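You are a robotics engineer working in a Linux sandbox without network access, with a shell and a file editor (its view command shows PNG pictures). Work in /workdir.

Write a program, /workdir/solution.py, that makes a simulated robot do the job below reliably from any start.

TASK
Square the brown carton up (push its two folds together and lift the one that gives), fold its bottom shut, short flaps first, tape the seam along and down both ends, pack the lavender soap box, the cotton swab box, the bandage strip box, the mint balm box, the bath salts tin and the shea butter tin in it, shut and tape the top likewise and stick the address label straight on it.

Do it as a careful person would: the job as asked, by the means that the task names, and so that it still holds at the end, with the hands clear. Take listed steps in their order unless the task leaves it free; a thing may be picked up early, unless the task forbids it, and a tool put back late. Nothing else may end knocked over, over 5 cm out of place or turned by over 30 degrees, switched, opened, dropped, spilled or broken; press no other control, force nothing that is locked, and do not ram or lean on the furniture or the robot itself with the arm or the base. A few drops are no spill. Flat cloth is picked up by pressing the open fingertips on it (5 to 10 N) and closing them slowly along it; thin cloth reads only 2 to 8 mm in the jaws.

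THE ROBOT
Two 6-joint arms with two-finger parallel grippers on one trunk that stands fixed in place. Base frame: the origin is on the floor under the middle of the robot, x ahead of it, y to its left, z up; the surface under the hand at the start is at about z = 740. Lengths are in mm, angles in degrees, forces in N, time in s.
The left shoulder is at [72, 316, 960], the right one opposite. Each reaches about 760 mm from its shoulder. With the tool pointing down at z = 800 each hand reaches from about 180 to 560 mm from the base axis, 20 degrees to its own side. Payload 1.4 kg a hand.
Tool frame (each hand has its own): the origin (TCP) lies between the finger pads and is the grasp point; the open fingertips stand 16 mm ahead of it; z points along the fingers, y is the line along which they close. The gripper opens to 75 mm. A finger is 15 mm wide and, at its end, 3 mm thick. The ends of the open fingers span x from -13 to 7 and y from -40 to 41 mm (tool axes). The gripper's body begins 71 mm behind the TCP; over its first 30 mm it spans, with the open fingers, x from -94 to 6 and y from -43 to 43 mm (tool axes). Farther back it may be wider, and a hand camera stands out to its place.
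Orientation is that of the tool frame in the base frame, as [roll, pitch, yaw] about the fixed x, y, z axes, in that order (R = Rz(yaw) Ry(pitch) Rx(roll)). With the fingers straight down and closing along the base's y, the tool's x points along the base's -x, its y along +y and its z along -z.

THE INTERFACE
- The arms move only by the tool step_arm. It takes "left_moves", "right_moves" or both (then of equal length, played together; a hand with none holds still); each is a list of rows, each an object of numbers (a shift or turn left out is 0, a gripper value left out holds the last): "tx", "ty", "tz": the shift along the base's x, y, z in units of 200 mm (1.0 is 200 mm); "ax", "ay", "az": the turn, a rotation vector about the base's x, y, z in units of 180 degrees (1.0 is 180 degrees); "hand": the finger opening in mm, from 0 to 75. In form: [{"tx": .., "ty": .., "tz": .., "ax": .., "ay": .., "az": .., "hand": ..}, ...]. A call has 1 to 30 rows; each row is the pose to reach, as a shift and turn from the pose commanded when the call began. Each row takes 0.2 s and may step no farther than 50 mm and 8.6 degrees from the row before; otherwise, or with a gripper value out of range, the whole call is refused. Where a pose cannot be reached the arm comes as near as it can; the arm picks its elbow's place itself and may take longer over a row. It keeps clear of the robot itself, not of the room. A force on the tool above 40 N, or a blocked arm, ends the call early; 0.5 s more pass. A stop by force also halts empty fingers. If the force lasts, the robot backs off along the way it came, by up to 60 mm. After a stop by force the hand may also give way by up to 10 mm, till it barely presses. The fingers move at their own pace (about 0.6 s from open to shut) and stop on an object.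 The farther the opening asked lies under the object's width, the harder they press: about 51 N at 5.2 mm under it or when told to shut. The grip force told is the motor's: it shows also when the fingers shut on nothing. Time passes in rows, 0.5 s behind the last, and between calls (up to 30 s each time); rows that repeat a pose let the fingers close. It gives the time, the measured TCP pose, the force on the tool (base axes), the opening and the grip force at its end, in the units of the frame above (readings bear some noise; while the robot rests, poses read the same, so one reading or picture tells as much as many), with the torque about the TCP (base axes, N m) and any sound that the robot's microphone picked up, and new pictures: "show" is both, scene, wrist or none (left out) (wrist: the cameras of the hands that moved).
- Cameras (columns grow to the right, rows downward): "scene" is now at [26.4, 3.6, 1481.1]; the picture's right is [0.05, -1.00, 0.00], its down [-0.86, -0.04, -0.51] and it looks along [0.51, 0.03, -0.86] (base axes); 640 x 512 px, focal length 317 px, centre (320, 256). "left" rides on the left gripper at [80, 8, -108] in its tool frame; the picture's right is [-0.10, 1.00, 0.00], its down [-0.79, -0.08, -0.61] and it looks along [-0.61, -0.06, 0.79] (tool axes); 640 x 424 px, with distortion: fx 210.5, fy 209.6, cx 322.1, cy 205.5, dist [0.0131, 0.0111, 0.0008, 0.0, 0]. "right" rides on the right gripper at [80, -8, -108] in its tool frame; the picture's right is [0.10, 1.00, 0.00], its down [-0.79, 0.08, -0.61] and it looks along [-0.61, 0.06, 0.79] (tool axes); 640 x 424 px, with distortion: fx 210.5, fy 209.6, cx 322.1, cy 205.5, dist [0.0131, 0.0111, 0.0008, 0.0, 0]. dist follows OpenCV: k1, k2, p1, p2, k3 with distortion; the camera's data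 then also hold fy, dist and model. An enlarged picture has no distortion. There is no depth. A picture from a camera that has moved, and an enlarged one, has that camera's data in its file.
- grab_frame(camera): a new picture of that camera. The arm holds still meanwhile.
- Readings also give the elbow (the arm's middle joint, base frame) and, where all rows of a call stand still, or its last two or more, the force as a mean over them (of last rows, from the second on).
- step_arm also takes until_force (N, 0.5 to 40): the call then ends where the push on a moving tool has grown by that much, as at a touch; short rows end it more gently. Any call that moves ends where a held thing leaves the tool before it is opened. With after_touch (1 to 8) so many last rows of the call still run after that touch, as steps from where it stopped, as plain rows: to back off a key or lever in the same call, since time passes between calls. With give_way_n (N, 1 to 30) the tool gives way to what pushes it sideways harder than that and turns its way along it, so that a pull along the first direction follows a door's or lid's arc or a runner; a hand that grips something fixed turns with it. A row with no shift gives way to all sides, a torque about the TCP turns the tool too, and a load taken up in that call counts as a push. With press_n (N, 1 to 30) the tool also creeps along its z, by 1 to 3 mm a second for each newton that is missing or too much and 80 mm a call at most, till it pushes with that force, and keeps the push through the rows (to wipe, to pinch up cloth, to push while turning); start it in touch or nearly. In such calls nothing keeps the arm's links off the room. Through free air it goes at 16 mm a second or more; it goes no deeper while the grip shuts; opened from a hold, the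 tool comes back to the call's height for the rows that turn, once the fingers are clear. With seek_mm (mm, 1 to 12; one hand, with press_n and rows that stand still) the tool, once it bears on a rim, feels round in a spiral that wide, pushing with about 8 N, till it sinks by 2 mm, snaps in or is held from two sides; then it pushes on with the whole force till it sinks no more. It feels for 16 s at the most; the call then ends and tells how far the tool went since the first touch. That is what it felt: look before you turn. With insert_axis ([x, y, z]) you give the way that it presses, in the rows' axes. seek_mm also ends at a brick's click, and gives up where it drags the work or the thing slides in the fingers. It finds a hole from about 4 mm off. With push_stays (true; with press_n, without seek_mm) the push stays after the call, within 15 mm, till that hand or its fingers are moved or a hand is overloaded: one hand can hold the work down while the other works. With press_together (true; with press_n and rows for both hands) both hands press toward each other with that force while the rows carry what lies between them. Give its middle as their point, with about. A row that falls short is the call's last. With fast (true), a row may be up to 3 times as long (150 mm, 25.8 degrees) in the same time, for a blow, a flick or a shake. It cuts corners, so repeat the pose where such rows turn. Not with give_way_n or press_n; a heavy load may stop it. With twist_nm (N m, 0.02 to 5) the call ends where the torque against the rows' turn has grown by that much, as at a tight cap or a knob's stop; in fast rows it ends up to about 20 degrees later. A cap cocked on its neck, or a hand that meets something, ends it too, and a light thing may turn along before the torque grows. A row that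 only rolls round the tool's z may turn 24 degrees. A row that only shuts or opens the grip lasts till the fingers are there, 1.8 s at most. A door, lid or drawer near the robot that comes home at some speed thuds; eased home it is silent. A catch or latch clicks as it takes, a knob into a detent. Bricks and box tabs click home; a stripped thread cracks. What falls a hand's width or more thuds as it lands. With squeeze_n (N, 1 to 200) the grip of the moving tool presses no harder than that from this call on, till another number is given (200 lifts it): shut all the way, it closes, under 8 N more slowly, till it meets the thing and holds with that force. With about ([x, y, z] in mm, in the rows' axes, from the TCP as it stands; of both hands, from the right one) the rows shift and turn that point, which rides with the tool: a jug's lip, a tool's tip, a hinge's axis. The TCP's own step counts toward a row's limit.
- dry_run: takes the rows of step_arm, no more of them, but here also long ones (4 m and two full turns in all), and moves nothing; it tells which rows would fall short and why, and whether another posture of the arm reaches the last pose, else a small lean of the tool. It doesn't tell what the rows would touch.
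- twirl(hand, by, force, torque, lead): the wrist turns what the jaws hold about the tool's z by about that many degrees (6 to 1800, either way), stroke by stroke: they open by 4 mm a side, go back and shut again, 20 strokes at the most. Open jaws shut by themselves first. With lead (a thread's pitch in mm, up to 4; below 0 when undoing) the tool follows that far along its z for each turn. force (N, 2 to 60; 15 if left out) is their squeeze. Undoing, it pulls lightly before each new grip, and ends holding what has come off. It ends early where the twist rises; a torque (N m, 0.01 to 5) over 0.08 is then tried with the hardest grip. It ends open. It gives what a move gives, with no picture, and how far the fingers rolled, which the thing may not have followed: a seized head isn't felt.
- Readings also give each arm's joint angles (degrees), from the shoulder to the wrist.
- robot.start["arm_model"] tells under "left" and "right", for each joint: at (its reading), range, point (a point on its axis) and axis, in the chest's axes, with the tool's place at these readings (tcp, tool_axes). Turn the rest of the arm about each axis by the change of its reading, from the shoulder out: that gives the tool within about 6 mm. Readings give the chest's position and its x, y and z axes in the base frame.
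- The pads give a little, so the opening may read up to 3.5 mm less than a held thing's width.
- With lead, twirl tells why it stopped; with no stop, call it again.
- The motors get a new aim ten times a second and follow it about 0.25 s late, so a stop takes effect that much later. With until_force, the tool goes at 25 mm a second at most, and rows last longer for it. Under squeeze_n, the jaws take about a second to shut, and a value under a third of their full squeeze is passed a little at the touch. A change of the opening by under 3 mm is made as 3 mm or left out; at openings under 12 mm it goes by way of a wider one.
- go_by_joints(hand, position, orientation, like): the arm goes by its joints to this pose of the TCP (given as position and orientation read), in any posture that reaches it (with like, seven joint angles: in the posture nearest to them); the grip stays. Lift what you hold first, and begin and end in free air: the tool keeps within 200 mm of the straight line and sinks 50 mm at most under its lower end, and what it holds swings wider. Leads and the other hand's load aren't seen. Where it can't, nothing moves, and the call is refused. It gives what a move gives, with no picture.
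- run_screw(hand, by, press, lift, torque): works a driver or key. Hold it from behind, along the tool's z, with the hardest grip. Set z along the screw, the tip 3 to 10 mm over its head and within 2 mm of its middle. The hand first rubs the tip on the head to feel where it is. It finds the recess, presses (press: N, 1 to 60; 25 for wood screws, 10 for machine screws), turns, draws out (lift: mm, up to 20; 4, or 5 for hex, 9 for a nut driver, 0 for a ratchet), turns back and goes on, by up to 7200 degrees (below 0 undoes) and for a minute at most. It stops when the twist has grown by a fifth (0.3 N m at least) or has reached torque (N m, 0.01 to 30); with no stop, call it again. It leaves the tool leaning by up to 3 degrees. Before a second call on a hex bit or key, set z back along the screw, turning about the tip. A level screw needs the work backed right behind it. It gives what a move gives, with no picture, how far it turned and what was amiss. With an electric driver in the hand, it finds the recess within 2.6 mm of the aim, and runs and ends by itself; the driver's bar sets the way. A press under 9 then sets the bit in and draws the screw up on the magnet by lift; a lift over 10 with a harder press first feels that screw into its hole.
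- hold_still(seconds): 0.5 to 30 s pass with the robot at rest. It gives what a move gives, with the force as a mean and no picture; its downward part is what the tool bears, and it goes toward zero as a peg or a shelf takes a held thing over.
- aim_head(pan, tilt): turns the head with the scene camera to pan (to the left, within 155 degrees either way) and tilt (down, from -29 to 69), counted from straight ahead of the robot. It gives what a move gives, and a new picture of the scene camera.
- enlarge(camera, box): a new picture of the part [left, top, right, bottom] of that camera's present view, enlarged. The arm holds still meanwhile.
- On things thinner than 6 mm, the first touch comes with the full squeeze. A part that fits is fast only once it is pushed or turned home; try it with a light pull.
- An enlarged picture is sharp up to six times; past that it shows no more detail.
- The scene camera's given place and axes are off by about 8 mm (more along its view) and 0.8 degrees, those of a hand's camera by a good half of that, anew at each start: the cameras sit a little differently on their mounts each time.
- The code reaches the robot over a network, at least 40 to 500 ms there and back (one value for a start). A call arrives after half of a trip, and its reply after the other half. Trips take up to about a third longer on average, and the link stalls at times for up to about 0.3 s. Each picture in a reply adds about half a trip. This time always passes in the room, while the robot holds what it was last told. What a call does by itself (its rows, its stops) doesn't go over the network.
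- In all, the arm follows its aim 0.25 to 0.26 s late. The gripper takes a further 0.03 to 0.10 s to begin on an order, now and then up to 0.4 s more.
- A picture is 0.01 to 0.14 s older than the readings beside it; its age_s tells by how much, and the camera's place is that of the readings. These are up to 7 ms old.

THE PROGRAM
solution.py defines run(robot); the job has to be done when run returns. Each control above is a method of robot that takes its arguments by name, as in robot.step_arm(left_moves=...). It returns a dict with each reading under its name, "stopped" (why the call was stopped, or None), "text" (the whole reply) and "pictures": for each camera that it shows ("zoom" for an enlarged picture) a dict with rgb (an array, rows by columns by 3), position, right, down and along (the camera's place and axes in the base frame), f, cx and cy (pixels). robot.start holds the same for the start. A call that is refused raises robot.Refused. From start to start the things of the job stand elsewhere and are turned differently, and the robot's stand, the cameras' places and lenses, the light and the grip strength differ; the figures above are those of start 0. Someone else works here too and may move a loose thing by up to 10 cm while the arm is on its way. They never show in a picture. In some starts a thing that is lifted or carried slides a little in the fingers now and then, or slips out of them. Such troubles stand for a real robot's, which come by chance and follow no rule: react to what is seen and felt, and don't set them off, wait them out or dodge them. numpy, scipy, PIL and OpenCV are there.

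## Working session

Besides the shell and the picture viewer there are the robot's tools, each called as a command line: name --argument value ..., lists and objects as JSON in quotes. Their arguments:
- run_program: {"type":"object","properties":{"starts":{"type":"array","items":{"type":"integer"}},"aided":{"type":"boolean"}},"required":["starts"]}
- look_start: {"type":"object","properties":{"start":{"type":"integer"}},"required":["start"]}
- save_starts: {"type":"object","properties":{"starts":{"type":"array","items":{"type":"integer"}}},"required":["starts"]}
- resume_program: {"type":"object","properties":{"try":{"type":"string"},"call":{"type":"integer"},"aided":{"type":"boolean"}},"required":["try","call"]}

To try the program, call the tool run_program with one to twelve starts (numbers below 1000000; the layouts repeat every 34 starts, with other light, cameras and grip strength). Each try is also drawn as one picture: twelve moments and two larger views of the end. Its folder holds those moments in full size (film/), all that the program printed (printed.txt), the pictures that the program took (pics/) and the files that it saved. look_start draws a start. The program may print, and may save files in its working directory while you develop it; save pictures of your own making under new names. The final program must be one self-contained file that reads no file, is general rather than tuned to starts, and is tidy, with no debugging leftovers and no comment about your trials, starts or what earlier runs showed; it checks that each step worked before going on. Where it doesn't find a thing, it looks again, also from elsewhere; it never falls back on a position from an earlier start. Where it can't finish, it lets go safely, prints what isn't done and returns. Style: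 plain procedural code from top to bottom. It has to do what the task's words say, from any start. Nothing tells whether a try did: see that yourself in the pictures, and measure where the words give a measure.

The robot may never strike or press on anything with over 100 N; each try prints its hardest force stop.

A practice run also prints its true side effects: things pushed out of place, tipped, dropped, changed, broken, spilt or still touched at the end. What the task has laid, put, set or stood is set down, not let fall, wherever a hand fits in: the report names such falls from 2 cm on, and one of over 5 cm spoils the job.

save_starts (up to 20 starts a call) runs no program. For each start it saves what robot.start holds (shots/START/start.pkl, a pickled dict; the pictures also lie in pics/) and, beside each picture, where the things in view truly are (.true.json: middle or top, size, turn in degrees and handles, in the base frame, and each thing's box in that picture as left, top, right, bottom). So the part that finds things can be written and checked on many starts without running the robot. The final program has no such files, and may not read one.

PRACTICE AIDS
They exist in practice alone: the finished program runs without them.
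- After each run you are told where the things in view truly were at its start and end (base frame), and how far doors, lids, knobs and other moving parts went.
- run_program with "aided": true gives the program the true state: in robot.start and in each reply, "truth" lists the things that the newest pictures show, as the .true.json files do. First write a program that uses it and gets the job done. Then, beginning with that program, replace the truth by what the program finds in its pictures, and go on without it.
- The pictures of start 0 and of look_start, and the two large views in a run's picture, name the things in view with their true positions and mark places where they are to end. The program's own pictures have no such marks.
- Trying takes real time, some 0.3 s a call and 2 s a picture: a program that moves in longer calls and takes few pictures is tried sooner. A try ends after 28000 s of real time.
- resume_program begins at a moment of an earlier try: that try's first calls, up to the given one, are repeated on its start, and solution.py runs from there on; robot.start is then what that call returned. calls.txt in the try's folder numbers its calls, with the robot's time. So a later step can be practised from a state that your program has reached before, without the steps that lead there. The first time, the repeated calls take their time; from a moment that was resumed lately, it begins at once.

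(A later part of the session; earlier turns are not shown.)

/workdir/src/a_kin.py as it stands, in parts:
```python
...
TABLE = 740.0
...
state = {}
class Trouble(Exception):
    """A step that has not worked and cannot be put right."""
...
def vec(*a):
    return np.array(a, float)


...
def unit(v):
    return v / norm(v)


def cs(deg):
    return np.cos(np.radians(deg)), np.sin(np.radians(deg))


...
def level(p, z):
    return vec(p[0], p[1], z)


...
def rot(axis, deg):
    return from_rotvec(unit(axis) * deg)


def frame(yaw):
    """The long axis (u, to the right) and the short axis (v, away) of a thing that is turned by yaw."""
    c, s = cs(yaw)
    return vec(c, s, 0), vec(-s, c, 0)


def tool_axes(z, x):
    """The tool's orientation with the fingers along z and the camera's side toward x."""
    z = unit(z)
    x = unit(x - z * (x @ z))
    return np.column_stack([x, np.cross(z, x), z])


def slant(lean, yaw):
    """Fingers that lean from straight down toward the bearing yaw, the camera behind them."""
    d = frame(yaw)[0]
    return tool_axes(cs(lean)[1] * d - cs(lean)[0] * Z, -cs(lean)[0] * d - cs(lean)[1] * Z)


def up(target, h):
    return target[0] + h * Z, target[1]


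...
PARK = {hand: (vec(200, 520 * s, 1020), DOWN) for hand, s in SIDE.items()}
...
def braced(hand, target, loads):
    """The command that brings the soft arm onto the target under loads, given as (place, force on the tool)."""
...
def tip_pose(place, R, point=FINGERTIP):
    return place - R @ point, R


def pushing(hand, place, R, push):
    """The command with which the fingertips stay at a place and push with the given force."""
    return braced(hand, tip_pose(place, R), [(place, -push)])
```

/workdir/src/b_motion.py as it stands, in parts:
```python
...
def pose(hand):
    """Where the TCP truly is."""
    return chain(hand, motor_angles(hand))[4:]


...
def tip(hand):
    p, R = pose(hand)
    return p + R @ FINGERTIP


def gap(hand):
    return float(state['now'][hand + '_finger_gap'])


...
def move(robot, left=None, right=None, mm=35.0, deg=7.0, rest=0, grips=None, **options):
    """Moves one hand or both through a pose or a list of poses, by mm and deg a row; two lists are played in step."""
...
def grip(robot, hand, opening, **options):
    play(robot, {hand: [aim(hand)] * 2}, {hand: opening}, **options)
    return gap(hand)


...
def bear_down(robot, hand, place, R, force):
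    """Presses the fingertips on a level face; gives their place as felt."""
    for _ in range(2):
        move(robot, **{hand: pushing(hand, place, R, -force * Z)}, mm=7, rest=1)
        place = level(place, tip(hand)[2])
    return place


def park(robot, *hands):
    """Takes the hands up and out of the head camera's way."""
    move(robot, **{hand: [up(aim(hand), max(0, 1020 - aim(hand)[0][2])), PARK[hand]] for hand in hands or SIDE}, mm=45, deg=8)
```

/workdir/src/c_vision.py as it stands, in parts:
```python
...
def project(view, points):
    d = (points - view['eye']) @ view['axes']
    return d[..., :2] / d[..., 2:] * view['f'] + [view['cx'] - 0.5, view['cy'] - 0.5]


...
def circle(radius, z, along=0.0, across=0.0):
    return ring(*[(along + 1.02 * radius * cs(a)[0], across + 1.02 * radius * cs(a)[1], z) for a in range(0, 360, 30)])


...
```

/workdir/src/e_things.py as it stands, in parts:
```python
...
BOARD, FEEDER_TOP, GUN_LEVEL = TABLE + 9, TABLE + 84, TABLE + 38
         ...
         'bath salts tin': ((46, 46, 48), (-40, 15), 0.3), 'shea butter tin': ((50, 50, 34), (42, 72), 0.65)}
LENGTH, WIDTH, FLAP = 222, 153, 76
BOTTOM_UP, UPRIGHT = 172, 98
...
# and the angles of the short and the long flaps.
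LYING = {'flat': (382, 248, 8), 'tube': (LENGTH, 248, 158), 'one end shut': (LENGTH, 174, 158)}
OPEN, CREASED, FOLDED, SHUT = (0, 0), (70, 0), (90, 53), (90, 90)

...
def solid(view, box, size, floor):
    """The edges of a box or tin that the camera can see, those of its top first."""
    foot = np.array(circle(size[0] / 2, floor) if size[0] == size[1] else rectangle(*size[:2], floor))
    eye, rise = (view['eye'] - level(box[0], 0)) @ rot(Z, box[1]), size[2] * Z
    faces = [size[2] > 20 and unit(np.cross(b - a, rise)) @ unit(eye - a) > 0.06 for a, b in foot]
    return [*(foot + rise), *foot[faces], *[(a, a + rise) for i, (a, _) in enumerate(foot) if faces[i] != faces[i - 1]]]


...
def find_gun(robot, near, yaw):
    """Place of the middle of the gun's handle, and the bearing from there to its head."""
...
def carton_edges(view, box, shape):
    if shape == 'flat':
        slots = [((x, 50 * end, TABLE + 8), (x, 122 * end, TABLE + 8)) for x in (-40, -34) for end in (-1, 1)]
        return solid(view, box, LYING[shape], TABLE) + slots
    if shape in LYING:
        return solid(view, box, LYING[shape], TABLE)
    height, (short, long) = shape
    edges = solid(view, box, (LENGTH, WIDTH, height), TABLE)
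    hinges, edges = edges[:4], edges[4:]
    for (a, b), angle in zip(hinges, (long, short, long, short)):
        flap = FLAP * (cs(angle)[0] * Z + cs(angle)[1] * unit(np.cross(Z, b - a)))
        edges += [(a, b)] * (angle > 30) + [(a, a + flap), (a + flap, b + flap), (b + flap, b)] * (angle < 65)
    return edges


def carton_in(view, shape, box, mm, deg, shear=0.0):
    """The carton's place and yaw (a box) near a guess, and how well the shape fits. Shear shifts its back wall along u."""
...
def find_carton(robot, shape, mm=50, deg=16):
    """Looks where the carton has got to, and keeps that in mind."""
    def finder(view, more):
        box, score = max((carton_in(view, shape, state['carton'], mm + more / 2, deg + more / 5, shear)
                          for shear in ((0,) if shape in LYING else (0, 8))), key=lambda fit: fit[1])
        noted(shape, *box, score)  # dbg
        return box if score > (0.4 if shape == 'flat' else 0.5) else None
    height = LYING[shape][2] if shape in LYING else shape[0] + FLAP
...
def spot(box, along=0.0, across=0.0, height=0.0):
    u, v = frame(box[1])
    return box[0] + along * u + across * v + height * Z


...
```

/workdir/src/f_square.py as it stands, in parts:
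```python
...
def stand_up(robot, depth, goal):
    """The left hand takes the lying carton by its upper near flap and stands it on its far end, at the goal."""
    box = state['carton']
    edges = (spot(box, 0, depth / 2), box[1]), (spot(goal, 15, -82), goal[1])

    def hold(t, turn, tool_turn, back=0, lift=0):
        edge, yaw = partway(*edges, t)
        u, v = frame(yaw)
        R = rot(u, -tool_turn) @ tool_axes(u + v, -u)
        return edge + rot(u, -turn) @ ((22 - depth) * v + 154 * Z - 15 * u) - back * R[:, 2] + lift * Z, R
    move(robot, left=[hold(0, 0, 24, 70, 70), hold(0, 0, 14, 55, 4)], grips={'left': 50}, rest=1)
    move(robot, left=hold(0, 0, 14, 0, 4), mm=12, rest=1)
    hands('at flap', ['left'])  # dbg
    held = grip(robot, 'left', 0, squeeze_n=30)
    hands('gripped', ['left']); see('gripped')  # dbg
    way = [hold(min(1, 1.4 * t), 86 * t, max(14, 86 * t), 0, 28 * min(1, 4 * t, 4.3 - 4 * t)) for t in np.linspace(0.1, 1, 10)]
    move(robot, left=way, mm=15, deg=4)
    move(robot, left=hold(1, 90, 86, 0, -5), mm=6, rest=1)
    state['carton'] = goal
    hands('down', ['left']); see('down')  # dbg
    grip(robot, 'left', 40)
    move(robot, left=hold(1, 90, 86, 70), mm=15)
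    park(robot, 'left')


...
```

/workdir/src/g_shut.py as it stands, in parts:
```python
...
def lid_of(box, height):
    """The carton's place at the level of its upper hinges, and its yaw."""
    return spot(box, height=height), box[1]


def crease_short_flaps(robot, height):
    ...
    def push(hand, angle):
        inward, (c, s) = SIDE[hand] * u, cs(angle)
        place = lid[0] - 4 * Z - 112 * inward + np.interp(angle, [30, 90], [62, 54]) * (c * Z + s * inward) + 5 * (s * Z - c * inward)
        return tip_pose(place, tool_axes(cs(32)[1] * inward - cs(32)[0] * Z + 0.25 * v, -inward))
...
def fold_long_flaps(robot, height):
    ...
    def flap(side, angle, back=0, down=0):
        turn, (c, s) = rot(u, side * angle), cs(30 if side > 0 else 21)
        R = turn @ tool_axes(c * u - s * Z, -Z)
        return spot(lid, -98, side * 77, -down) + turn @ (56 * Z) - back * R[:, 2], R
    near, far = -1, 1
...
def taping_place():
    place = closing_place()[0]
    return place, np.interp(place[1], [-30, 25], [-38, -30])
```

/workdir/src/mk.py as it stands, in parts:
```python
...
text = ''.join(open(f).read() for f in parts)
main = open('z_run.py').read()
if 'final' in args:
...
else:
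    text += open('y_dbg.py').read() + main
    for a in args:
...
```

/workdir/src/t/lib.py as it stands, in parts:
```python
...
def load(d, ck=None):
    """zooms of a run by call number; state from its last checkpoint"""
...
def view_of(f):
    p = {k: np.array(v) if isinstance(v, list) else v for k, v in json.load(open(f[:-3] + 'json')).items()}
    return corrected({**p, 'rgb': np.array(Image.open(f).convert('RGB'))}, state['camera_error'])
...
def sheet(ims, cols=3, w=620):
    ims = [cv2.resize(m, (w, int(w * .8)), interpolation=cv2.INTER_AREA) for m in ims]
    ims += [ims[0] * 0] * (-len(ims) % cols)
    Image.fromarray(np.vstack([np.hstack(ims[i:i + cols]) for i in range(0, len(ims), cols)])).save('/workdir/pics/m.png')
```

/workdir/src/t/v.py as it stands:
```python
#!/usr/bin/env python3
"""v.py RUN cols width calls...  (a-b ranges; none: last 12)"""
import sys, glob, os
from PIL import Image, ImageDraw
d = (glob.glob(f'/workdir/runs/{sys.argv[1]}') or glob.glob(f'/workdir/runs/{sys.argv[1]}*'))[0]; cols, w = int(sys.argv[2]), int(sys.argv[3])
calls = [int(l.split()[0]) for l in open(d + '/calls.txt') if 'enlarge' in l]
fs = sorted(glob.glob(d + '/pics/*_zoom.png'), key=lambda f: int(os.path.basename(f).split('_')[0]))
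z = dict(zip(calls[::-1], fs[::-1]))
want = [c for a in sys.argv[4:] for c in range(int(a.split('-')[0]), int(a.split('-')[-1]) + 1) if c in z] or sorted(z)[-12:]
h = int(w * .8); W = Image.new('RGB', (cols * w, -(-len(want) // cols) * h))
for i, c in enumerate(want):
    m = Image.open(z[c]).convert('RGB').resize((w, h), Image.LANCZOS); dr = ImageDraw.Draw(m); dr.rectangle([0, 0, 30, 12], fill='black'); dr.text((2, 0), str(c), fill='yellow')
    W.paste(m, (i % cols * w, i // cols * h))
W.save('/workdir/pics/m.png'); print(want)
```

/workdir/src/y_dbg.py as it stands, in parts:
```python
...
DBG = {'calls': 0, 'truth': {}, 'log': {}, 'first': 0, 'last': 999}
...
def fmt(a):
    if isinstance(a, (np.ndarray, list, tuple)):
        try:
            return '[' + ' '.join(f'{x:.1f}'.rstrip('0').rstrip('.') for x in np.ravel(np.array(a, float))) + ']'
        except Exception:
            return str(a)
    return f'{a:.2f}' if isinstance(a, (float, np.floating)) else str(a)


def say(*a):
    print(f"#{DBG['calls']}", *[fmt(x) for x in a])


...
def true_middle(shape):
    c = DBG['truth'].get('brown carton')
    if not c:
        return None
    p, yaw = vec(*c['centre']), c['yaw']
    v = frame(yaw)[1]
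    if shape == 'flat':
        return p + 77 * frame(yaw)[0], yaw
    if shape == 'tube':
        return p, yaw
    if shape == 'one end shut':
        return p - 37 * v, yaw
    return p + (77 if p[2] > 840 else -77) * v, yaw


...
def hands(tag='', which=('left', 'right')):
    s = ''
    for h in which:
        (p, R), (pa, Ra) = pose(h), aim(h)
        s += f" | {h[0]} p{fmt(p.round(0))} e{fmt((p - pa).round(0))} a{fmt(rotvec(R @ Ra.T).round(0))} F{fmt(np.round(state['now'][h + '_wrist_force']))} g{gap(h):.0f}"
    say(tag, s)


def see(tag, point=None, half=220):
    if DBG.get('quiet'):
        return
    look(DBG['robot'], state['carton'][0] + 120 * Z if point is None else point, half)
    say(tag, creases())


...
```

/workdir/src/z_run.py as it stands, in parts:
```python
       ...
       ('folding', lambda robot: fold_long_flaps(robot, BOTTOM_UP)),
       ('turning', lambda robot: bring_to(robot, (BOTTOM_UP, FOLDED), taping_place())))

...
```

resume_program --try "064_start28" --call 84 --aided true

```text
start 28: the program ran to its end; ended at 299 s after 65 calls; force stops 0; side effects: none; picture: runs/065_start28/film.png
truly, at the start (base frame, mm): brown carton middle [501.0, 24.0, 742.0], turned -97.0 degrees; lavender soap box middle [563.0, 250.0, 763.0], turned -169.0 degrees; brown carton inside top [459.0, 30.0, 818.0], turned -97.0 degrees; cotton swab box middle [455.0, 229.0, 764.0], turned -169.0 degrees; bandage strip box middle [547.0, 333.0, 762.0], turned -169.0 degrees; mint balm box middle [439.0, 312.0, 766.0], turned -169.0 degrees; bath salts tin middle [532.0, 412.0, 773.0], turned -169.0 degrees; shea butter tin middle [424.0, 391.0, 766.0], turned -169.0 degrees; address label middle [593.0, -451.0, 824.0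], turned -89.0 degrees; brown carton back bottom flap middle [397.0, -114.0, 751.0], turned to 0.0 degrees (shut 90.0, open 0.0); brown carton front bottom flap middle [416.0, 35.0, 742.0], turned to 0.0 degrees (shut 90.0, open 0.0); brown carton right bottom flap middle [396.0, -149.0, 744.0], turned to -0.0 degrees (shut 90.0, open 0.0); brown carton left bottom flap middle [424.0, 70.0, 748.0], turned to 0.0 degrees (shut 90.0, open 0.0); brown carton back wall middle [482.0, -124.0, 751.0], turned to 178.0 degrees (shut 90.0, open 0.0); brown carton left wall middle [506.0, 59.0, 748.0], turned to 2.0 degrees (shut 90.0, open 0.0); brown carton back top flap middle [568.0, -135.0, 751.0], turned to 0.0 degrees (shut 90.0, open 0.0)
truly, at the end (base frame, mm): brown carton middle [442.0, -88.0, 864.0], turned -37.0 degrees; lavender soap box middle [563.0, 250.0, 763.0], turned -169.0 degrees; brown carton inside top [488.0, -27.0, 906.0], turned -37.0 degrees; cotton swab box middle [455.0, 229.0, 764.0], turned -169.0 degrees; bandage strip box middle [547.0, 333.0, 762.0], turned -169.0 degrees; mint balm box middle [439.0, 312.0, 766.0], turned -169.0 degrees; bath salts tin middle [532.0, 412.0, 773.0], turned -169.0 degrees; shea butter tin middle [424.0, 391.0, 766.0], turned -169.0 degrees; address label middle [593.0, -451.0, 824.0], turned -89.0 degrees; toiletries work board middle [492.0, 328.0, 744.0], turned -169.0 degrees
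truly, parts that move: brown carton back bottom flap turns from 90 (shut) to 0 (open) degrees: 0 at the start, -10.8 to 83.8 on the way, 48 at the end; brown carton front bottom flap turns from 90 (shut) to 0 (open) degrees: 0 at the start, -1 to 90 on the way, 52.7 at the end; brown carton right bottom flap turns from 90 (shut) to 0 (open) degrees: -0 at the start, -0 to 111.3 on the way, 88.6 at the end; brown carton left bottom flap turns from 90 (shut) to 0 (open) degrees: 0 at the start, 0 to 108.3 on the way, 88.7 at the end; brown carton back wall turns from 90 (shut) to 0 (open) degrees: 178 at the start, 45 to 178 on the way, 92.4 at the end; brown carton left wall turns from 90 (shut) to 0 (open) degrees: 2 at the start, 2 to 135 on the way, 87.6 at the end; brown carton back top flap turns from 90 (shut) to 0 (open) degrees: 0 at the start, -0.9 to 0 on the way, -0.9 at the end; brown carton left top flap turns from 90 (shut) to 0 (open) degrees: 0 at the start, 0 to 3.5 on the way, 1.2 at the end
53
#86 at flap  | l p[380 -73 901] e[-0 -1 3] a[-0 -0 0] F[-2 3 2] g50
#87 gripped  | l p[381 -74 906] e[1 -2 8] a[-0 -2 -0] F[-0 0 0] g3
#88 gripped c[473 -97 742] y-93.0 t1 bbf=-11 lbf=0 rbf=-0 fbf=0 lw=91
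#90 down  | l p[566 -2 966] e[2 -1 7] a[-1 -1 0] F[1 -2 4] g3
#91 down c[423 -70 864] y-65.0 t90 bbf=3 lbf=0 rbf=-0 fbf=0 lw=87
#95   saw (172, (0, 0)) [498.8 -39.7] -65.1 score 0.69 err [6 -2.2] -0.1
#95 goal [497.9 -30 740] -66 c[423 -70 864] y-65.0 t90 
== stage 4 creasing call 96 t=181
#102 creased  | l p[473 11 906] e[7 -5 8] a[-1 -2 0] F[-1 -1 5] g0 | r p[517 -95 903] e[2 4 6] a[1 -1 0] F[-2 1 3] g0
#103 creased c[423 -69 864] y-65.0 t90 lbf=108 rbf=110 lw=87 fbf=-1 bbf=-1 ltf=1
#107   saw (172, (70, 0)) [498.2 -38.8] -63.3 score 0.54 err [5.4 -2.3] 1.7
#107 c[423 -69 864] y-65.0 t90 
== stage 5 folding call 108 t=208
#112 pressed  | l p[385 14 968] e[0 -0 0] a[0 -0 -0] F[0 0 0] g3 | r p[500 21 925] e[0 1 8] a[1 -0 -0] F[-4 -2 3] g0
#113 pressed c[420 -70 864] y-64.0 t90 lbf=90 bbf=-1 lw=87 fbf=0 rbf=101 ltf=1
#114 near 48  | l p[423 32 950] e[1 -1 4] a[-0 -3 -1] F[-2 -1 3] g3 | r p[500 21 925] e[1 2 7] a[1 -1 -0] F[-2 0 3] g0
#115 near 48 c[419 -73 865] y-65.0 t90 lbf=91 bbf=-1 lw=90 fbf=44 rbf=102 ltf=1
#118 taken  | l p[436 38 923] e[2 -1 1] a[0 -0 1] F[-0 -1 1] g3 | r p[462 -32 946] e[0 1 9] a[1 -0 0] F[-6 -2 9] g0
#119 taken c[419 -72 864] y-64.0 t90 lbf=89 fbf=77 lw=89 rbf=89 bbf=-1 ltf=1
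#125 far gripped  | l p[523 83 969] e[-0 -0 1] a[-0 0 -0] F[1 1 1] g3 | r p[463 -31 933] e[1 2 8] a[1 -1 0] F[3 0 9] g0
#126 far gripped c[419 -72 864] y-64.0 t90 fbf=90 lbf=90 bbf=-1 rbf=90 lw=89
#128 far 60  | l p[479 58 941] e[-0 -3 4] a[-1 0 -1] F[-0 1 4] g3 | r p[464 -30 933] e[2 2 9] a[1 -1 0] F[2 -0 10] g0
#129 far 60 c[420 -72 864] y-64.0 t90 fbf=90 lbf=90 bbf=58 lw=87 rbf=90
#135 both flat  | l p[446 87 950] e[1 -0 2] a[-0 -0 0] F[2 -1 -2] g12 | r p[497 -19 938] e[2 3 17] a[2 -1 0] F[-1 -2 15] g44
#136 both flat c[422 -72 864] y-63.0 t90 bbf=84 fbf=90 lbf=90 lw=87 rbf=90
#140   saw (172, (90, 53)) [496.3 -38.4] -64.3 score 0.49 err [5.1 -1.2] -0.3
#141   saw (172, (90, 53)) [496.6 -37.9] -64.2 score 0.53 err [5.4 -0.7] -0.2
#141 c[422 -71 864] y-64.0 t90 
== stage 6 turning call 142 t=280
#144 twisted  | l p[403 43 899] e[-13 7 -5] a[2 3 -1] F[0 2 2] g0 | r p[588 -107 896] e[15 -8 -1] a[-2 -3 -2] F[8 -1 1] g0
#148   saw (172, (90, 53)) [493.9 -27.4] -37.0 score 0.51 err [5.6 -0.9] 0.0
#148 goal [497.9 -30 740] -38.00
== stage 7 end call 149 t=299
```

```bash
cd /workdir/src; cat > t/c1.py <<'EOF'
exec(open('/workdir/src/t/lib.py').read())
ims=[]
for n,call,shape in (('065',107,(172,CREASED)),('065',140,(172,FOLDED)),('065',148,(172,FOLDED))):
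    z,log=load(n); DBG['truth']=log[call]; view=view_of(z[call])
    box,score=carton_in(view,shape,true_middle(shape),30,10); im=view['rgb'].copy()
    for e in carton_edges(view,box,shape):
        for q in np.linspace(*e,6): cv2.circle(im,tuple(map(int,project(view,level(box[0],0)+rot(Z,box[1])@q))),2,(0,0,255),-1)
    ims.append(im)
sheet(ims)
EOF
python3 t/c1.py
```

```text
(no output)
```

View /workdir/pics/m.png

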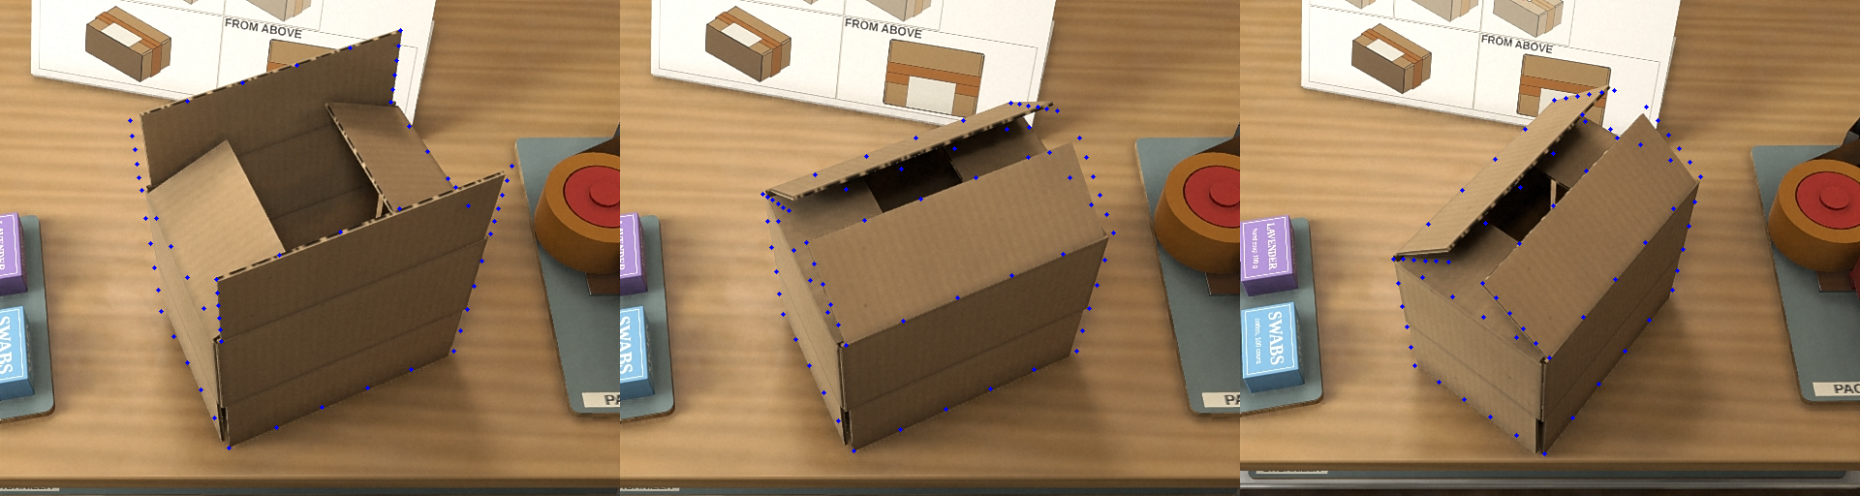

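```bash
cd /workdir/src; cat > t/c3.py <<'EOF'
exec(open('/workdir/src/t/lib.py').read())
P=dict(L=222,W=153,H=0,HS=-4,FL=216,FS=146,F=76,s=6,A=53)
def carton_edges(view, box, shape):
    height,(short,long)=shape; height+=P['H']
    if long==53: long=P['A']
    edges = solid(view, box, (P['L'], P['W'], height), TABLE)
    hinges, edges = edges[:4], edges[4:]
    for i,((a, b), angle) in enumerate(zip(hinges, (long, short, long, short))):
        d=unit(b-a); m=(a+b)/2+(P['HS']*Z if i%2 else 0); l=P['FS'] if i%2 else P['FL']; a,b=m-d*l/2,m+d*l/2
        flap = P['F'] * (cs(angle)[0] * Z + cs(angle)[1] * unit(np.cross(Z, b - a)))
        edges += [(a, b)] * (angle > 30) + [(a, a + flap), (a + flap, b + flap), (b + flap, b)] * (angle < 65)
    return edges
data=[]
for n,call,shape in (('065',107,(172,CREASED)),('065',140,(172,FOLDED)),('065',148,(172,FOLDED)),('065',95,(172,OPEN)),('064_start25',95,(172,OPEN)),('064_start26',95,(172,OPEN))):
    z,log=load(n); DBG['truth']=log[call]; data.append((view_of(z[call]),shape,true_middle(shape)))
def sc(): return [carton_in(v,s,b,8,2,P['s']) for v,s,b in data]
for it in range(3):
    for k in P:
        p0=P[k]; r={}
        for d in (-4,-2,0,2,4):
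            P[k]=p0+d; r[p0+d]=np.mean([x[1] for x in sc()])
        P[k]=max(r,key=r.get)
    print(P,[(fmt((x[0][0]-b[0])[:2]),fmt(x[0][1]-b[1]),fmt(x[1])) for x,(v,s,b) in zip(sc(),data)])
EOF
python3 t/c3.py
```

```text
{'L': 224, 'W': 155, 'H': 0, 'HS': -4, 'FL': 216, 'FS': 146, 'F': 76, 's': 8, 'A': 51} [('[7.8 -2.4]', '-0.09', '0.64'), ('[7.1 -1.4]', '0.00', '0.56'), ('[8.5 -1]', '0.19', '0.60'), ('[7.3 -2.6]', '-0.56', '0.68'), ('[-4.6 -5.5]', '-0.22', '0.73'), ('[0.7 -2.8]', '-0.33', '0.77')]
{'L': 224, 'W': 155, 'H': 0, 'HS': -4, 'FL': 214, 'FS': 148, 'F': 76, 's': 8, 'A': 51} [('[7.5 -2.1]', '0.00', '0.63'), ('[6.6 -0.9]', '0.00', '0.57'), ('[8.5 -1]', '0.19', '0.60'), ('[6.6 -2.6]', '-0.81', '0.68'), ('[-4.7 -5.4]', '-0.33', '0.73'), ('[0.7 -3.3]', '-0.36', '0.78')]
{'L': 224, 'W': 155, 'H': 0, 'HS': -4, 'FL': 214, 'FS': 148, 'F': 76, 's': 8, 'A': 51} [('[7.5 -2.1]', '0.00', '0.63'), ('[6.6 -0.9]', '0.00', '0.57'), ('[8.5 -1]', '0.19', '0.60'), ('[6.6 -2.6]', '-0.81', '0.68'), ('[-4.7 -5.4]', '-0.33', '0.73'), ('[0.7 -3.3]', '-0.36', '0.78')]
```

```bash
cd /workdir/src; python3 - <<'EOF'
s=open('e_things.py').read()
s=s.replace("LENGTH, WIDTH, FLAP = 222, 153, 76","LENGTH, WIDTH, FLAP = 224, 154, 76").replace("'tube': (LENGTH, 248, 158), 'one end shut': (LENGTH, 174, 158)","'tube': (222, 248, 158), 'one end shut': (222, 174, 158)")
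s=s.replace("(90, 53), (90, 90)","(90, 51), (90, 90)")
s=s.replace("""    for (a, b), angle in zip(hinges, (long, short, long, short)):
""","""    for (a, b), angle, lower in zip(hinges, (long, short) * 2, (0, 4) * 2):
        a, b = a + 4 * unit(b - a) - lower * Z, b - 4 * unit(b - a) - lower * Z
""").replace("(0.4 if shape == 'flat' else 0.5)","(0.4 if shape == 'flat' else 0.46)")
open('e_things.py','w').write(s)
s=open('y_dbg.py').read()
s=s.replace("(77 if p[2] > 840 else -77)","(75 if p[2] > 840 else -75)")
open('y_dbg.py','w').write(s)
s=open('g_shut.py').read()
s=s.replace("side * 77","side * 75").replace("112 * inward","110 * inward")
open('g_shut.py','w').write(s)
s=open('f_square.py').read()
s=s.replace("spot(goal, 15, -82)","spot(goal, 8, -80)")
open('f_square.py','w').write(s)
EOF
cat > h_tape.py <<'EOF'
# ---------------------------------------------------------------- taping

# In the gun's axes: x from the handle to the head, z upward as it lies.
ROLLER, GUN_MIDDLE, GUN_WEIGHT = vec(235, -34, 0), vec(108, 16, 0), 4.2


def gun_hold(origin, G, flipped, weight=GUN_WEIGHT, force=np.zeros(3)):
    """The command for the right hand on the gun's handle, under the gun's weight and a force on its roller.
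    Flipped: with the hand's camera toward the gun's head, which is how it can tape."""
    target = origin + G @ vec(52 if flipped else 25, 0, -4), G @ tool_axes(-Z, X if flipped else -X)
    return braced('right', target, [(origin + G @ GUN_MIDDLE, -weight * Z), (origin + G @ ROLLER, force)])


def over_gun(gun, flipped, height, weight=0):
    return gun_hold(gun[0] + height * Z, rot(Z, gun[1]), flipped, weight)


def holds_gun():
    return 16 < gap('right') < 28


def take_gun(robot, flipped):
    for _ in range(3):
        gun = state['gun']
        move(robot, right=[over_gun(gun, flipped, 130), over_gun(gun, flipped, 55)], grips={'right': 56}, rest=1)
        find_gun(robot, *gun)  # dbg
        move(robot, right=over_gun(gun, flipped, 0), mm=12, rest=1)
        grip(robot, 'right', 0, squeeze_n=200)
        hands('gun', ['right'])  # dbg
        if holds_gun():
            move(robot, right=[over_gun(gun, flipped, h, GUN_WEIGHT) for h in (3, 45)], mm=12, rest=1)
            hands('lifted', ['right']); see('lifted', gun[0] + 100 * frame(gun[1])[0]); say(DBG['truth'].get('red tape gun'))  # dbg
            if holds_gun():
                return
        grip(robot, 'right', 56)
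        park(robot, 'right')
        state['gun'] = find_gun(robot, *gun)
    raise Trouble('the tape gun does not stay in the hand')


def lay_gun(robot, gun, flipped):
    move(robot, right=[over_gun(gun, flipped, h, GUN_WEIGHT) for h in (110, 50)], mm=18, deg=5, rest=1)
    move(robot, right=[over_gun(gun, flipped, 4, GUN_WEIGHT), over_gun(gun, flipped, 0)], mm=8, rest=2)
    grip(robot, 'right', 56)
    move(robot, right=over_gun(gun, flipped, 70), mm=20)
    park(robot, 'right')
    state['gun'] = find_gun(robot, *gun)


def turning_place():
    """Where the gun can lie crosswise on its board, so that the hand can take it the other way round."""
    label, yaw = state['label']
    return level(label + rot(Z, yaw) @ vec(-142, 163, 0), GUN_LEVEL), yaw - 90


def fetch_gun(robot):
    take_gun(robot, False)
    state.setdefault('gun home', state['gun'])
    move(robot, right=over_gun(state['gun'], False, 110, GUN_WEIGHT), mm=15)
    lay_gun(robot, turning_place(), False)
    take_gun(robot, True)
    move(robot, right=over_gun(state['gun'], True, 190, GUN_WEIGHT), mm=15, rest=2)


def return_gun(robot):
    move(robot, right=over_gun(turning_place(), True, 190, GUN_WEIGHT), mm=25, deg=6)
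    lay_gun(robot, turning_place(), True)
    take_gun(robot, False)
    move(robot, right=over_gun(state['gun'], False, 110, GUN_WEIGHT), mm=15)
    lay_gun(robot, state['gun home'], False)


def hold_flaps(robot, top):
    """The left hand's open fingertips press both long flaps shut, near their left end."""
    place, R = spot(top, -74), slant(30, top[1])
    move(robot, left=[tip_pose(place + h * Z, R) for h in (130, 60)], grips={'left': 58})
    move(robot, left=[pushing('left', place + h * Z, R, -f * Z) for h, f in ((35, 0), (20, 6), (5, 12))], mm=7)
    bear_down(robot, 'left', place, R, 16)
    hands('holding', ['left']); see('holding')  # dbg


def tape_seam(robot, height):
    """Rolls the tape up the right end, along the seam and down the left end, and tips the gun onto its blade."""
    top = lid_of(state['carton'], height + 2)
    u, v = frame(top[1])
    axes, trim = np.column_stack([u, v, Z]), np.zeros(3)

    def roller():
        p, R = pose('right')
        return (p + R @ tool_axes(-Z, X).T @ (ROLLER - vec(52, 0, -4)) - top[0]) @ axes

    def command(along, above, lean, force_u=0, force_z=0):
        G = rot(v, -lean) @ np.column_stack([-Z, u, -v])
        return gun_hold(top[0] + axes @ (vec(along, 0, above) + trim) - G @ ROLLER, G, True, force=force_u * u + force_z * Z)

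    def roll(*way, free=(0, 1, 0), mm=8):
        move(robot, right=[command(*w) for w in way], mm=mm, deg=3, rest=1)
        trim[:] = np.clip(trim + 0.7 * vec(*free) * (vec(way[-1][0], 0, way[-1][1]) - roller()), -15, 15)
        say('   roller', way[-1], roller(), trim)  # dbg
        return roller()
    hold_flaps(robot, top)
    state['heard'] = ''
    move(robot, right=[command(180, 90, 0), command(180, 20, 0)], mm=20, deg=5)
    roll((150, -56, 0), mm=15, free=(1, 1, 1))
    roll((140, -56, 0), free=(1, 1, 1))
    wall = roll((122, -56, 0, 4))[0]
    wall = roll((wall, -56, 0, 7))[0]
    see('wall', spot(top, 120), 150); say(DBG['truth'].get('red tape gun'))  # dbg
    for above in range(-14, 35, 5):
        along, _, face = roll((wall, above, 0, 7 if above < 0 else 5, -2))
        if along < wall - 12:
            break
    along, _, face = roll((along, face - 3, 0, 2, 8))
    face = roll((along - 6, face, 0, 2, 9))[2]
    see('top', spot(top, 100), 150)  # dbg
    roll((wall - 70, face, 0, 2, 9), free=(1, 1, 0))
    roll((wall - 114, face, 5, 2, 9), free=(1, 1, 0))
    place, R = spot(top, -40, 63), slant(55, -82)
    move(robot, left=[up(pose('left'), h) for h in (0, 25)], mm=12)
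    move(robot, left=[tip_pose(spot(top, -90, 60, 35), slant(45, -65)), tip_pose(place + 12 * Z, R)], grips={'left': 0}, mm=20)
    move(robot, left=tip_pose(place - 2 * Z, R), mm=6)
    place = bear_down(robot, 'left', place, R, 20)
    hands('aside'); see('aside', top[0], 180)  # dbg
    end = wall / 2 - 186
    face = roll((-30, face, 20, 2, 9), (-60, face, 40, 2, 9), free=(1, 1, 0))[2]
    face = roll((-85, face, 54, 2, 9), free=(1, 1, 0))[2]
    roll((end + 24, face, 54, 2, 9), free=(1, 1, 0))
    roll((end + 16, face, 54, 2, 2), (end, face - 2, 54, 2, 1), (end - 6, face - 14, 54, 1, 1), (end - 4, face - 28, 54, 0, 2))
    move(robot, left=pushing('left', place, R, -20 * Z - 4 * u), mm=6)
    end = roll((end, face - 28, 54, -4, 2), free=(0, 1, 1))[0]
    roll((end, face - 28, 54, -7, 2))
    see('last wall', spot(top, -100), 150)  # dbg
    roll((end, face - 72, 52, -7, 2))
    for lean in (44, 37, 30, 23):
        roll((end, face - 72, lean, -5, 0))
        if 'snap' in state['heard']:
            break
    move(robot, left=pushing('left', place, R, -18 * Z), right=command(-170, -50, 35), mm=8)
    move(robot, right=[command(-180, 50, 35), command(-60, 70, 5)], mm=20, deg=5)
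    move(robot, left=[tip_pose(tip('left') + h * Z, R) for h in (0, 25)], mm=10)
    move(robot, left=[tip_pose(tip('left') + 90 * Z + 80 * Y, R), PARK['left']])


EOF
python3 - <<'EOF'
s=open('z_run.py').read()
s=s.replace("""taping_place())))""","""taping_place())),
       ('fetching the gun', fetch_gun), ('taping', lambda robot: tape_seam(robot, BOTTOM_UP)), ('returning', return_gun),
       ('looking', lambda robot: find_carton(robot, (BOTTOM_UP, SHUT))))""")
open('z_run.py','w').write(s)
s=open('y_dbg.py').read()
s=s.replace("""    return f'{a:.2f}'""","""    if isinstance(a, dict):
        return f"{fmt(a['centre'])} y{a['yaw']} t{a['tilt']}"
    return f'{a:.2f}'""")
open('y_dbg.py','w').write(s)
EOF
python3 -c "
exec(open('t/lib.py').read())
u,v=frame(-38); print(rot(v,-54)@np.column_stack([-Z,u,-v]), -Z*cs(54)[0]+u*cs(54)[1])"
./mk.py from=065:7
```

```text
[[ 0.63751409  0.4631811  -0.61566148]
 [-0.4980806  -0.36187674 -0.78801075]
 [-0.58778525  0.80901699 -0.        ]] [ 0.63751409 -0.4980806  -0.58778525]
resume 065_start28 call 149
```

resume_program --try "065_start28" --call 149 --aided true

```text
start 28: the program ran to its end; ended at 480 s after 88 calls; force stops 0; side effects: none; picture: runs/066_start28/film.png
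truly, at the start (base frame, mm): brown carton middle [501.0, 24.0, 742.0], turned -97.0 degrees; lavender soap box middle [563.0, 250.0, 763.0], turned -169.0 degrees; brown carton inside top [459.0, 30.0, 818.0], turned -97.0 degrees; cotton swab box middle [455.0, 229.0, 764.0], turned -169.0 degrees; bandage strip box middle [547.0, 333.0, 762.0], turned -169.0 degrees; mint balm box middle [439.0, 312.0, 766.0], turned -169.0 degrees; bath salts tin middle [532.0, 412.0, 773.0], turned -169.0 degrees; shea butter tin middle [424.0, 391.0, 766.0], turned -169.0 degrees; address label middle [593.0, -451.0, 824.0], turned -89.0 degrees; brown carton back bottom flap middle [397.0, -114.0, 751.0], turned to 0.0 degrees (shut 90.0, open 0.0); brown carton front bottom flap middle [416.0, 35.0, 742.0], turned to 0.0 degrees (shut 90.0, open 0.0); brown carton right bottom flap middle [396.0, -149.0, 744.0], turned to -0.0 degrees (shut 90.0, open 0.0); brown carton left bottom flap middle [424.0, 70.0, 748.0], turned to 0.0 degrees (shut 90.0, open 0.0); brown carton back wall middle [482.0, -124.0, 751.0], turned to 178.0 degrees (shut 90.0, open 0.0); brown carton left wall middle [506.0, 59.0, 748.0], turned to 2.0 degrees (shut 90.0, open 0.0); brown carton back top flap middle [568.0, -135.0, 751.0], turned to 0.0 degrees (shut 90.0, open 0.0)
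truly, at the end (base frame, mm): brown carton middle [448.0, -92.0, 864.0], turned -35.0 degrees; lavender soap box middle [563.0, 250.0, 763.0], turned -169.0 degrees; brown carton inside top [492.0, -30.0, 906.0], turned -35.0 degrees; cotton swab box middle [455.0, 229.0, 764.0], turned -169.0 degrees; bandage strip box middle [547.0, 333.0, 762.0], turned -169.0 degrees; mint balm box middle [439.0, 312.0, 766.0], turned -169.0 degrees; bath salts tin middle [532.0, 412.0, 773.0], turned -169.0 degrees; shea butter tin middle [424.0, 391.0, 766.0], turned -169.0 degrees; address label middle [593.0, -451.0, 824.0], turned -89.0 degrees; red tape gun middle [464.0, -379.0, 778.0], turned -90.0 degrees; packing work board middle [567.0, -388.0, 744.0], turned -89.0 degrees; brown carton front top flap middle [449.0, -92.0, 778.0], turned to 1.4 degrees (shut 90.0, open 0.0); label feeder middle [619.0, -451.0, 786.0], turned -89.0 degrees; brown carton right wall middle [586.0, -96.0, 864.0], turned to 87.5 degrees (shut 90.0, open 0.0); brown carton right top flap middle [586.0, -96.0, 782.0], turned to 0.1 degrees (shut 90.0, open 0.0); brown carton front bottom flap middle [470.0, -61.0, 912.0], turned to 90.3 degrees (shut 90.0, open 0.0)
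truly, parts that move: brown carton back bottom flap turns from 90 (shut) to 0 (open) degrees: 0 at the start, -10.8 to 90.3 on the way, 90.3 at the end; brown carton front bottom flap turns from 90 (shut) to 0 (open) degrees: 0 at the start, -1 to 90.3 on the way, 90.3 at the end; brown carton right bottom flap turns from 90 (shut) to 0 (open) degrees: -0 at the start, -0 to 111.3 on the way, 90 at the end; brown carton left bottom flap turns from 90 (shut) to 0 (open) degrees: 0 at the start, 0 to 108.3 on the way, 90 at the end; brown carton back wall turns from 90 (shut) to 0 (open) degrees: 178 at the start, 88.2 to 178 on the way, 92.5 at the end; brown carton left wall turns from 90 (shut) to 0 (open) degrees: 2 at the start, 2 to 91.8 on the way, 87.5 at the end; brown carton back top flap turns from 90 (shut) to 0 (open) degrees: 0 at the start, -0.9 to 0 on the way, -0.9 at the end; brown carton right wall turns from 90 (shut) to 0 (open) degrees: 91.8 at the start, 86.4 to 91.8 on the way, 87.5 at the end
 [150 -56 0] [149.3 0.2 -54.7] [0.5 -0.1 -0.9]
#187    roller [140 -56 0] [139.5 -0.4 -58.1] [0.8 0.2 0.5]
#188    roller [122 -56 0 4] [123.6 0.9 -56.8] [0.8 -0.5 0.5]
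#189    roller [123.6 -56 0 7] [121.2 0.9 -57] [0.8 -1.1 0.5]
#190 wall c[443 -87 864] y-37.0 t90 lbf=90 lw=87 fbf=90 bbf=90 ltf=1
#190 [631 -134 998] y-100.0 t89
#191   !!  rip
#191    roller [121.2 -14 0 7 -2] [120.6 3.4 -11.6] [0.8 -3.4 0.5]
#192    roller [121.2 -9 0 7 -2] [120.6 2.1 -6] [0.8 -4.9 0.5]
#193   !!  rip
#193    roller [121.2 -4 0 7 -2] [116.4 3.2 5.3] [0.8 -7.1 0.5]
#194    roller [121.2 1 0 5 -2] [86.6 -4.2 12.1] [0.8 -4.2 0.5]
#195   !!  rip
#195    roller [86.6 9.1 0 2 8] [72.7 -5.9 9.7] [0.8 -0 0.5]
#196   !!  rip
#196    roller [66.7 9.7 0 2 9] [55.6 -0.9 9.3] [0.8 0.6 0.5]
#197 top c[443 -87 864] y-37.0 t90 lbf=90 lw=87 fbf=90 bbf=90 ltf=1
#198   !!  rip
#198    roller [51.2 9.3 0 2 9] [40.6 0.3 9.2] [8.3 0.4 0.5]
#199   !!  rip
#199    roller [7.2 9.3 5 2 9] [3.9 0.7 8.7] [10.6 -0.1 0.5]
#204 aside  | l p[500 61 917] e[24 -30 42] a[-11 -9 -4] F[-0 -0 23] g0 | r p[519 -40 1107] e[5 0 23] a[2 -5 -1] F[3 0 5] g22
#205 aside c[443 -87 864] y-37.0 t90 bbf=90 lbf=90 lw=87 fbf=90 rbf=90
#206   !!  rip, rip, rip, rip
#206    roller [-60 9.3 40 2 9] [-60.4 4 6.7] [10.9 -3 0.5]
#207   !!  rip
#207    roller [-85 6.7 54 2 9] [-83 2.3 6.1] [9.6 -4.5 0.5]
#208   !!  rip
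#208    roller [-101.4 6.1 54 2 9] [-100 0.2 6.2] [8.6 -4.7 0.5]
#209    roller [-129.4 -21.9 54 0 2] [-125.1 -8.9 -32.4] [8.6 1.5 0.5]
#211   !!  rip
#211    roller [-125.4 -21.9 54 -4 2] [-120 -3.8 -33.2] [8.6 4.2 8.4]
#212    roller [-120 -21.9 54 -7 2] [-111.4 -3.7 -28.6] [8.6 6.8 8.4]
#213 last wall c[449 -91 864] y-35.0 t90 bbf=90 lbf=90 lw=87 fbf=90 rbf=90
#214   !!  rip
#214    roller [-120 -65.9 52 -7 2] [-111.2 2.7 -65.6] [8.6 4.9 8.4]
#215    roller [-120 -65.9 44 -5 0] [-111.7 4.9 -57.9] [8.6 1.5 8.4]
#216   !!  snap
#216    roller [-120 -65.9 37 -5 0] [-113.5 4.7 -56.1] [8.6 -1.8 8.4]
== stage 9 returning call 221 t=430
#228   saw red tape gun [468.3 -378.7] -88.8 score 0.71 1.00 err [4.3 0.3] 1.2
#230   saw red tape gun [436.8 -395] -87.0 score 0.43 0.12 err [-27.2 -16] 3.0
#231   saw red tape gun [578 -432.6] -84.7 score 0.50 0.00 err [114 -53.6] 5.3
#233   saw red tape gun [407.6 -430.2] -94.1 score 0.51 0.00 err [-56.4 -51.2] -4.1
#236   saw red tape gun [406.2 -435.5] -95.0 score 0.52 0.00 err [-57.8 -56.5] -5.0
Stopped at returning: the tape gun is not to be seen. Not done: returning, looking.
```

```bash
cd /workdir; head -32 runs/066_start28/printed.txt | cut -c1-170; src/t/v.py 066 4 480 151-157 165-167 184 190 197 205 213 230
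```

```text
== stage 7 fetching the gun call 149 t=299
#151   saw red tape gun [571.3 -321.9] 0.4 score 0.60 1.00 err [6.3 3.1] -0.6
#153 gun  | r p[503 -341 776] e[0 -0 2] a[-0 0 0] F[1 -0 1] g22
#154 lifted  | r p[503 -340 818] e[-5 -1 -4] a[-0 1 0] F[6 -0 -3] g22
#155 lifted c[442 -88 864] y-37.0 t90 rtf=0 ftf=1 rbf=89
#155 [564 -323 819] y-1.0 t0
#162   saw red tape gun [468.1 -377.5] -88.6 score 0.71 1.00 err [4.1 0.5] 1.4
#164   saw red tape gun [468.3 -378] -88.2 score 0.60 0.66 err [4.3 -0] 1.8
#166 gun  | r p[452 -337 775] e[2 0 1] a[-0 -0 -0] F[-1 -1 2] g22
#167   !! stopped in row 6 (right hand): the held thing left the tool; the commanded pose is now the measured one 
#167 lifted  | r p[453 -341 821] e[0 0 0] a[0 0 0] F[1 -1 -2] g0
#168 lifted c[442 -88 864] y-37.0 t90 ftf=1 rtf=0 fbf=53
#168 [459 -373 778] y-89.0 t0
#171   saw red tape gun [463.4 -372.9] -88.5 score 0.71 1.00 err [4.4 0.1] 0.5
#173   saw red tape gun [463.3 -373.5] -88.0 score 0.61 0.65 err [4.3 -0.5] 1.0
#175 gun  | r p[447 -333 775] e[1 -0 1] a[-0 -0 -0] F[0 0 5] g22
#176 lifted  | r p[446 -333 818] e[-3 5 -5] a[2 1 -0] F[0 -0 -6] g22
#177 lifted c[442 -88 864] y-37.0 t90 ftf=1 rtf=0 fbf=53
#177 [456 -373 819] y-89.0 t1
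== stage 8 taping call 179 t=353
#183 holding  | l p[424 25 924] e[21 -16 21] a[-5 -6 -0] F[-2 2 21] g57
#184 holding c[442 -88 864] y-37.0 t90 lbf=90 lw=88 fbf=90 bbf=90 ltf=1
#186    roller [150 -56 0] [149.3 0.2 -54.7] [0.5 -0.1 -0.9]
#187    roller [140 -56 0] [139.5 -0.4 -58.1] [0.8 0.2 0.5]
#188    roller [122 -56 0 4] [123.6 0.9 -56.8] [0.8 -0.5 0.5]
#189    roller [123.6 -56 0 7] [121.2 0.9 -57] [0.8 -1.1 0.5]
#190 wall c[443 -87 864] y-37.0 t90 lbf=90 lw=87 fbf=90 bbf=90 ltf=1
#190 [631 -134 998] y-100.0 t89
#191   !!  rip
#191    roller [121.2 -14 0 7 -2] [120.6 3.4 -11.6] [0.8 -3.4 0.5]
#192    roller [121.2 -9 0 7 -2] [120.6 2.1 -6] [0.8 -4.9 0.5]
#193   !!  rip
[151, 155, 184, 190, 197, 205, 213, 230]
```

View /workdir/pics/m.png

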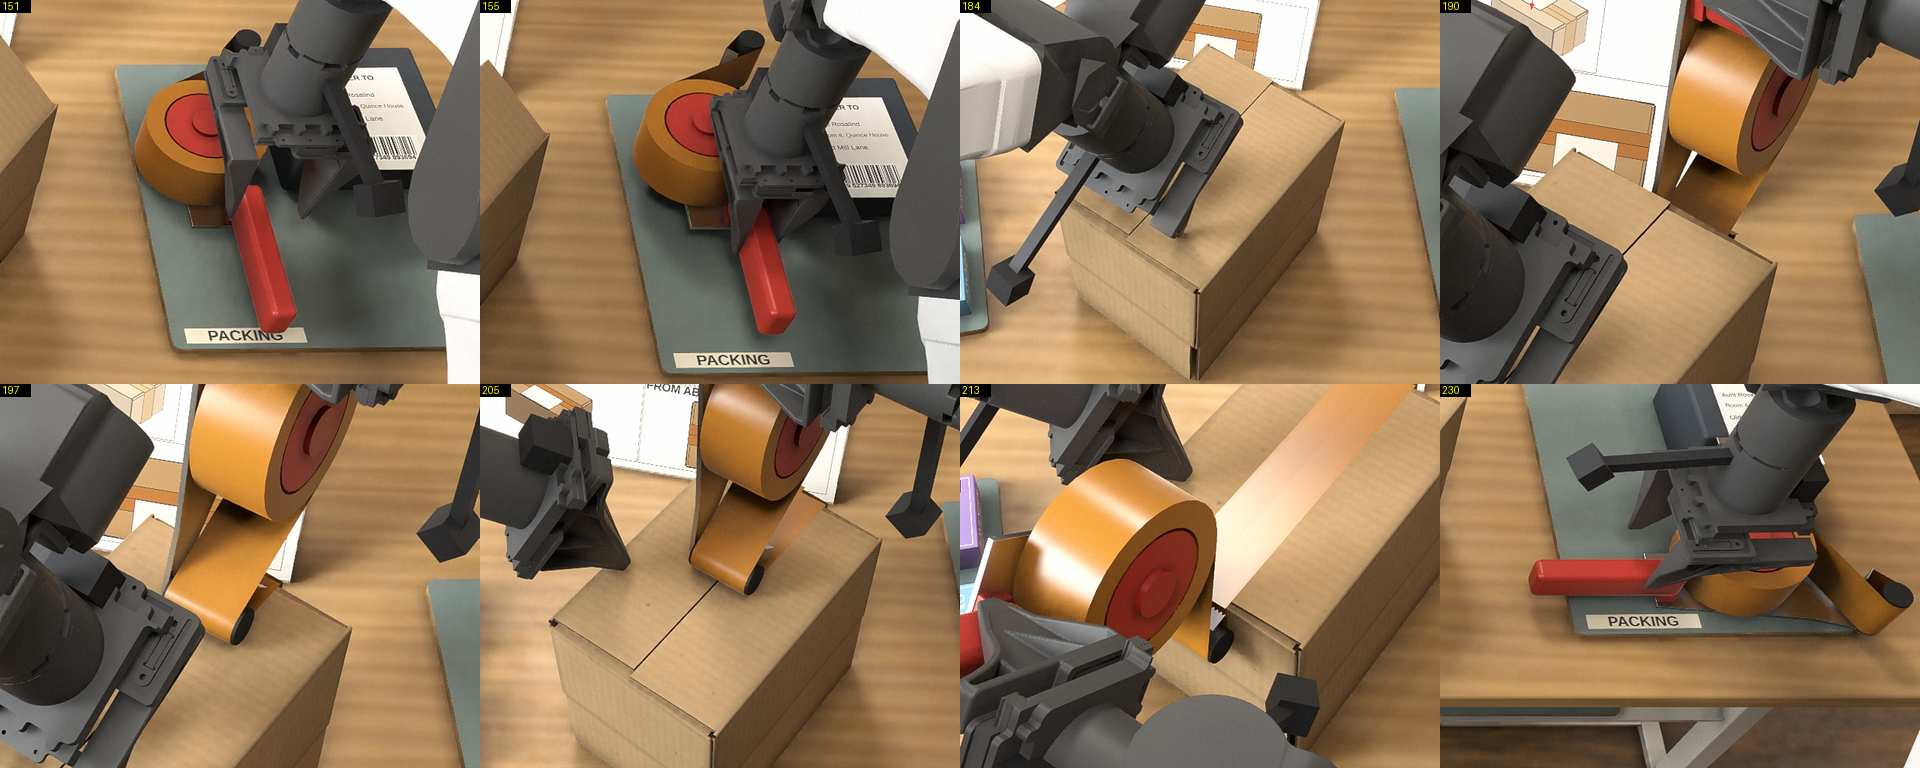

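```bash
cd /workdir; ls runs/066_start28/film; python3 - <<'EOF'
from PIL import Image
im=Image.open('/workdir/runs/066_start28/film.png'); print(im.size)
w,h=im.size; im.crop((0,int(h*0.56),w,h)).save('/workdir/pics/m.png')
EOF
```

```text
00_150s.png
01_169s.png
02_189s.png
03_225s.png
04_253s.png
05_286s.png
06_320s.png
07_357s.png
08_400s.png
09_457s.png
10_469s.png
11_480s.png
(1280, 1000)
```

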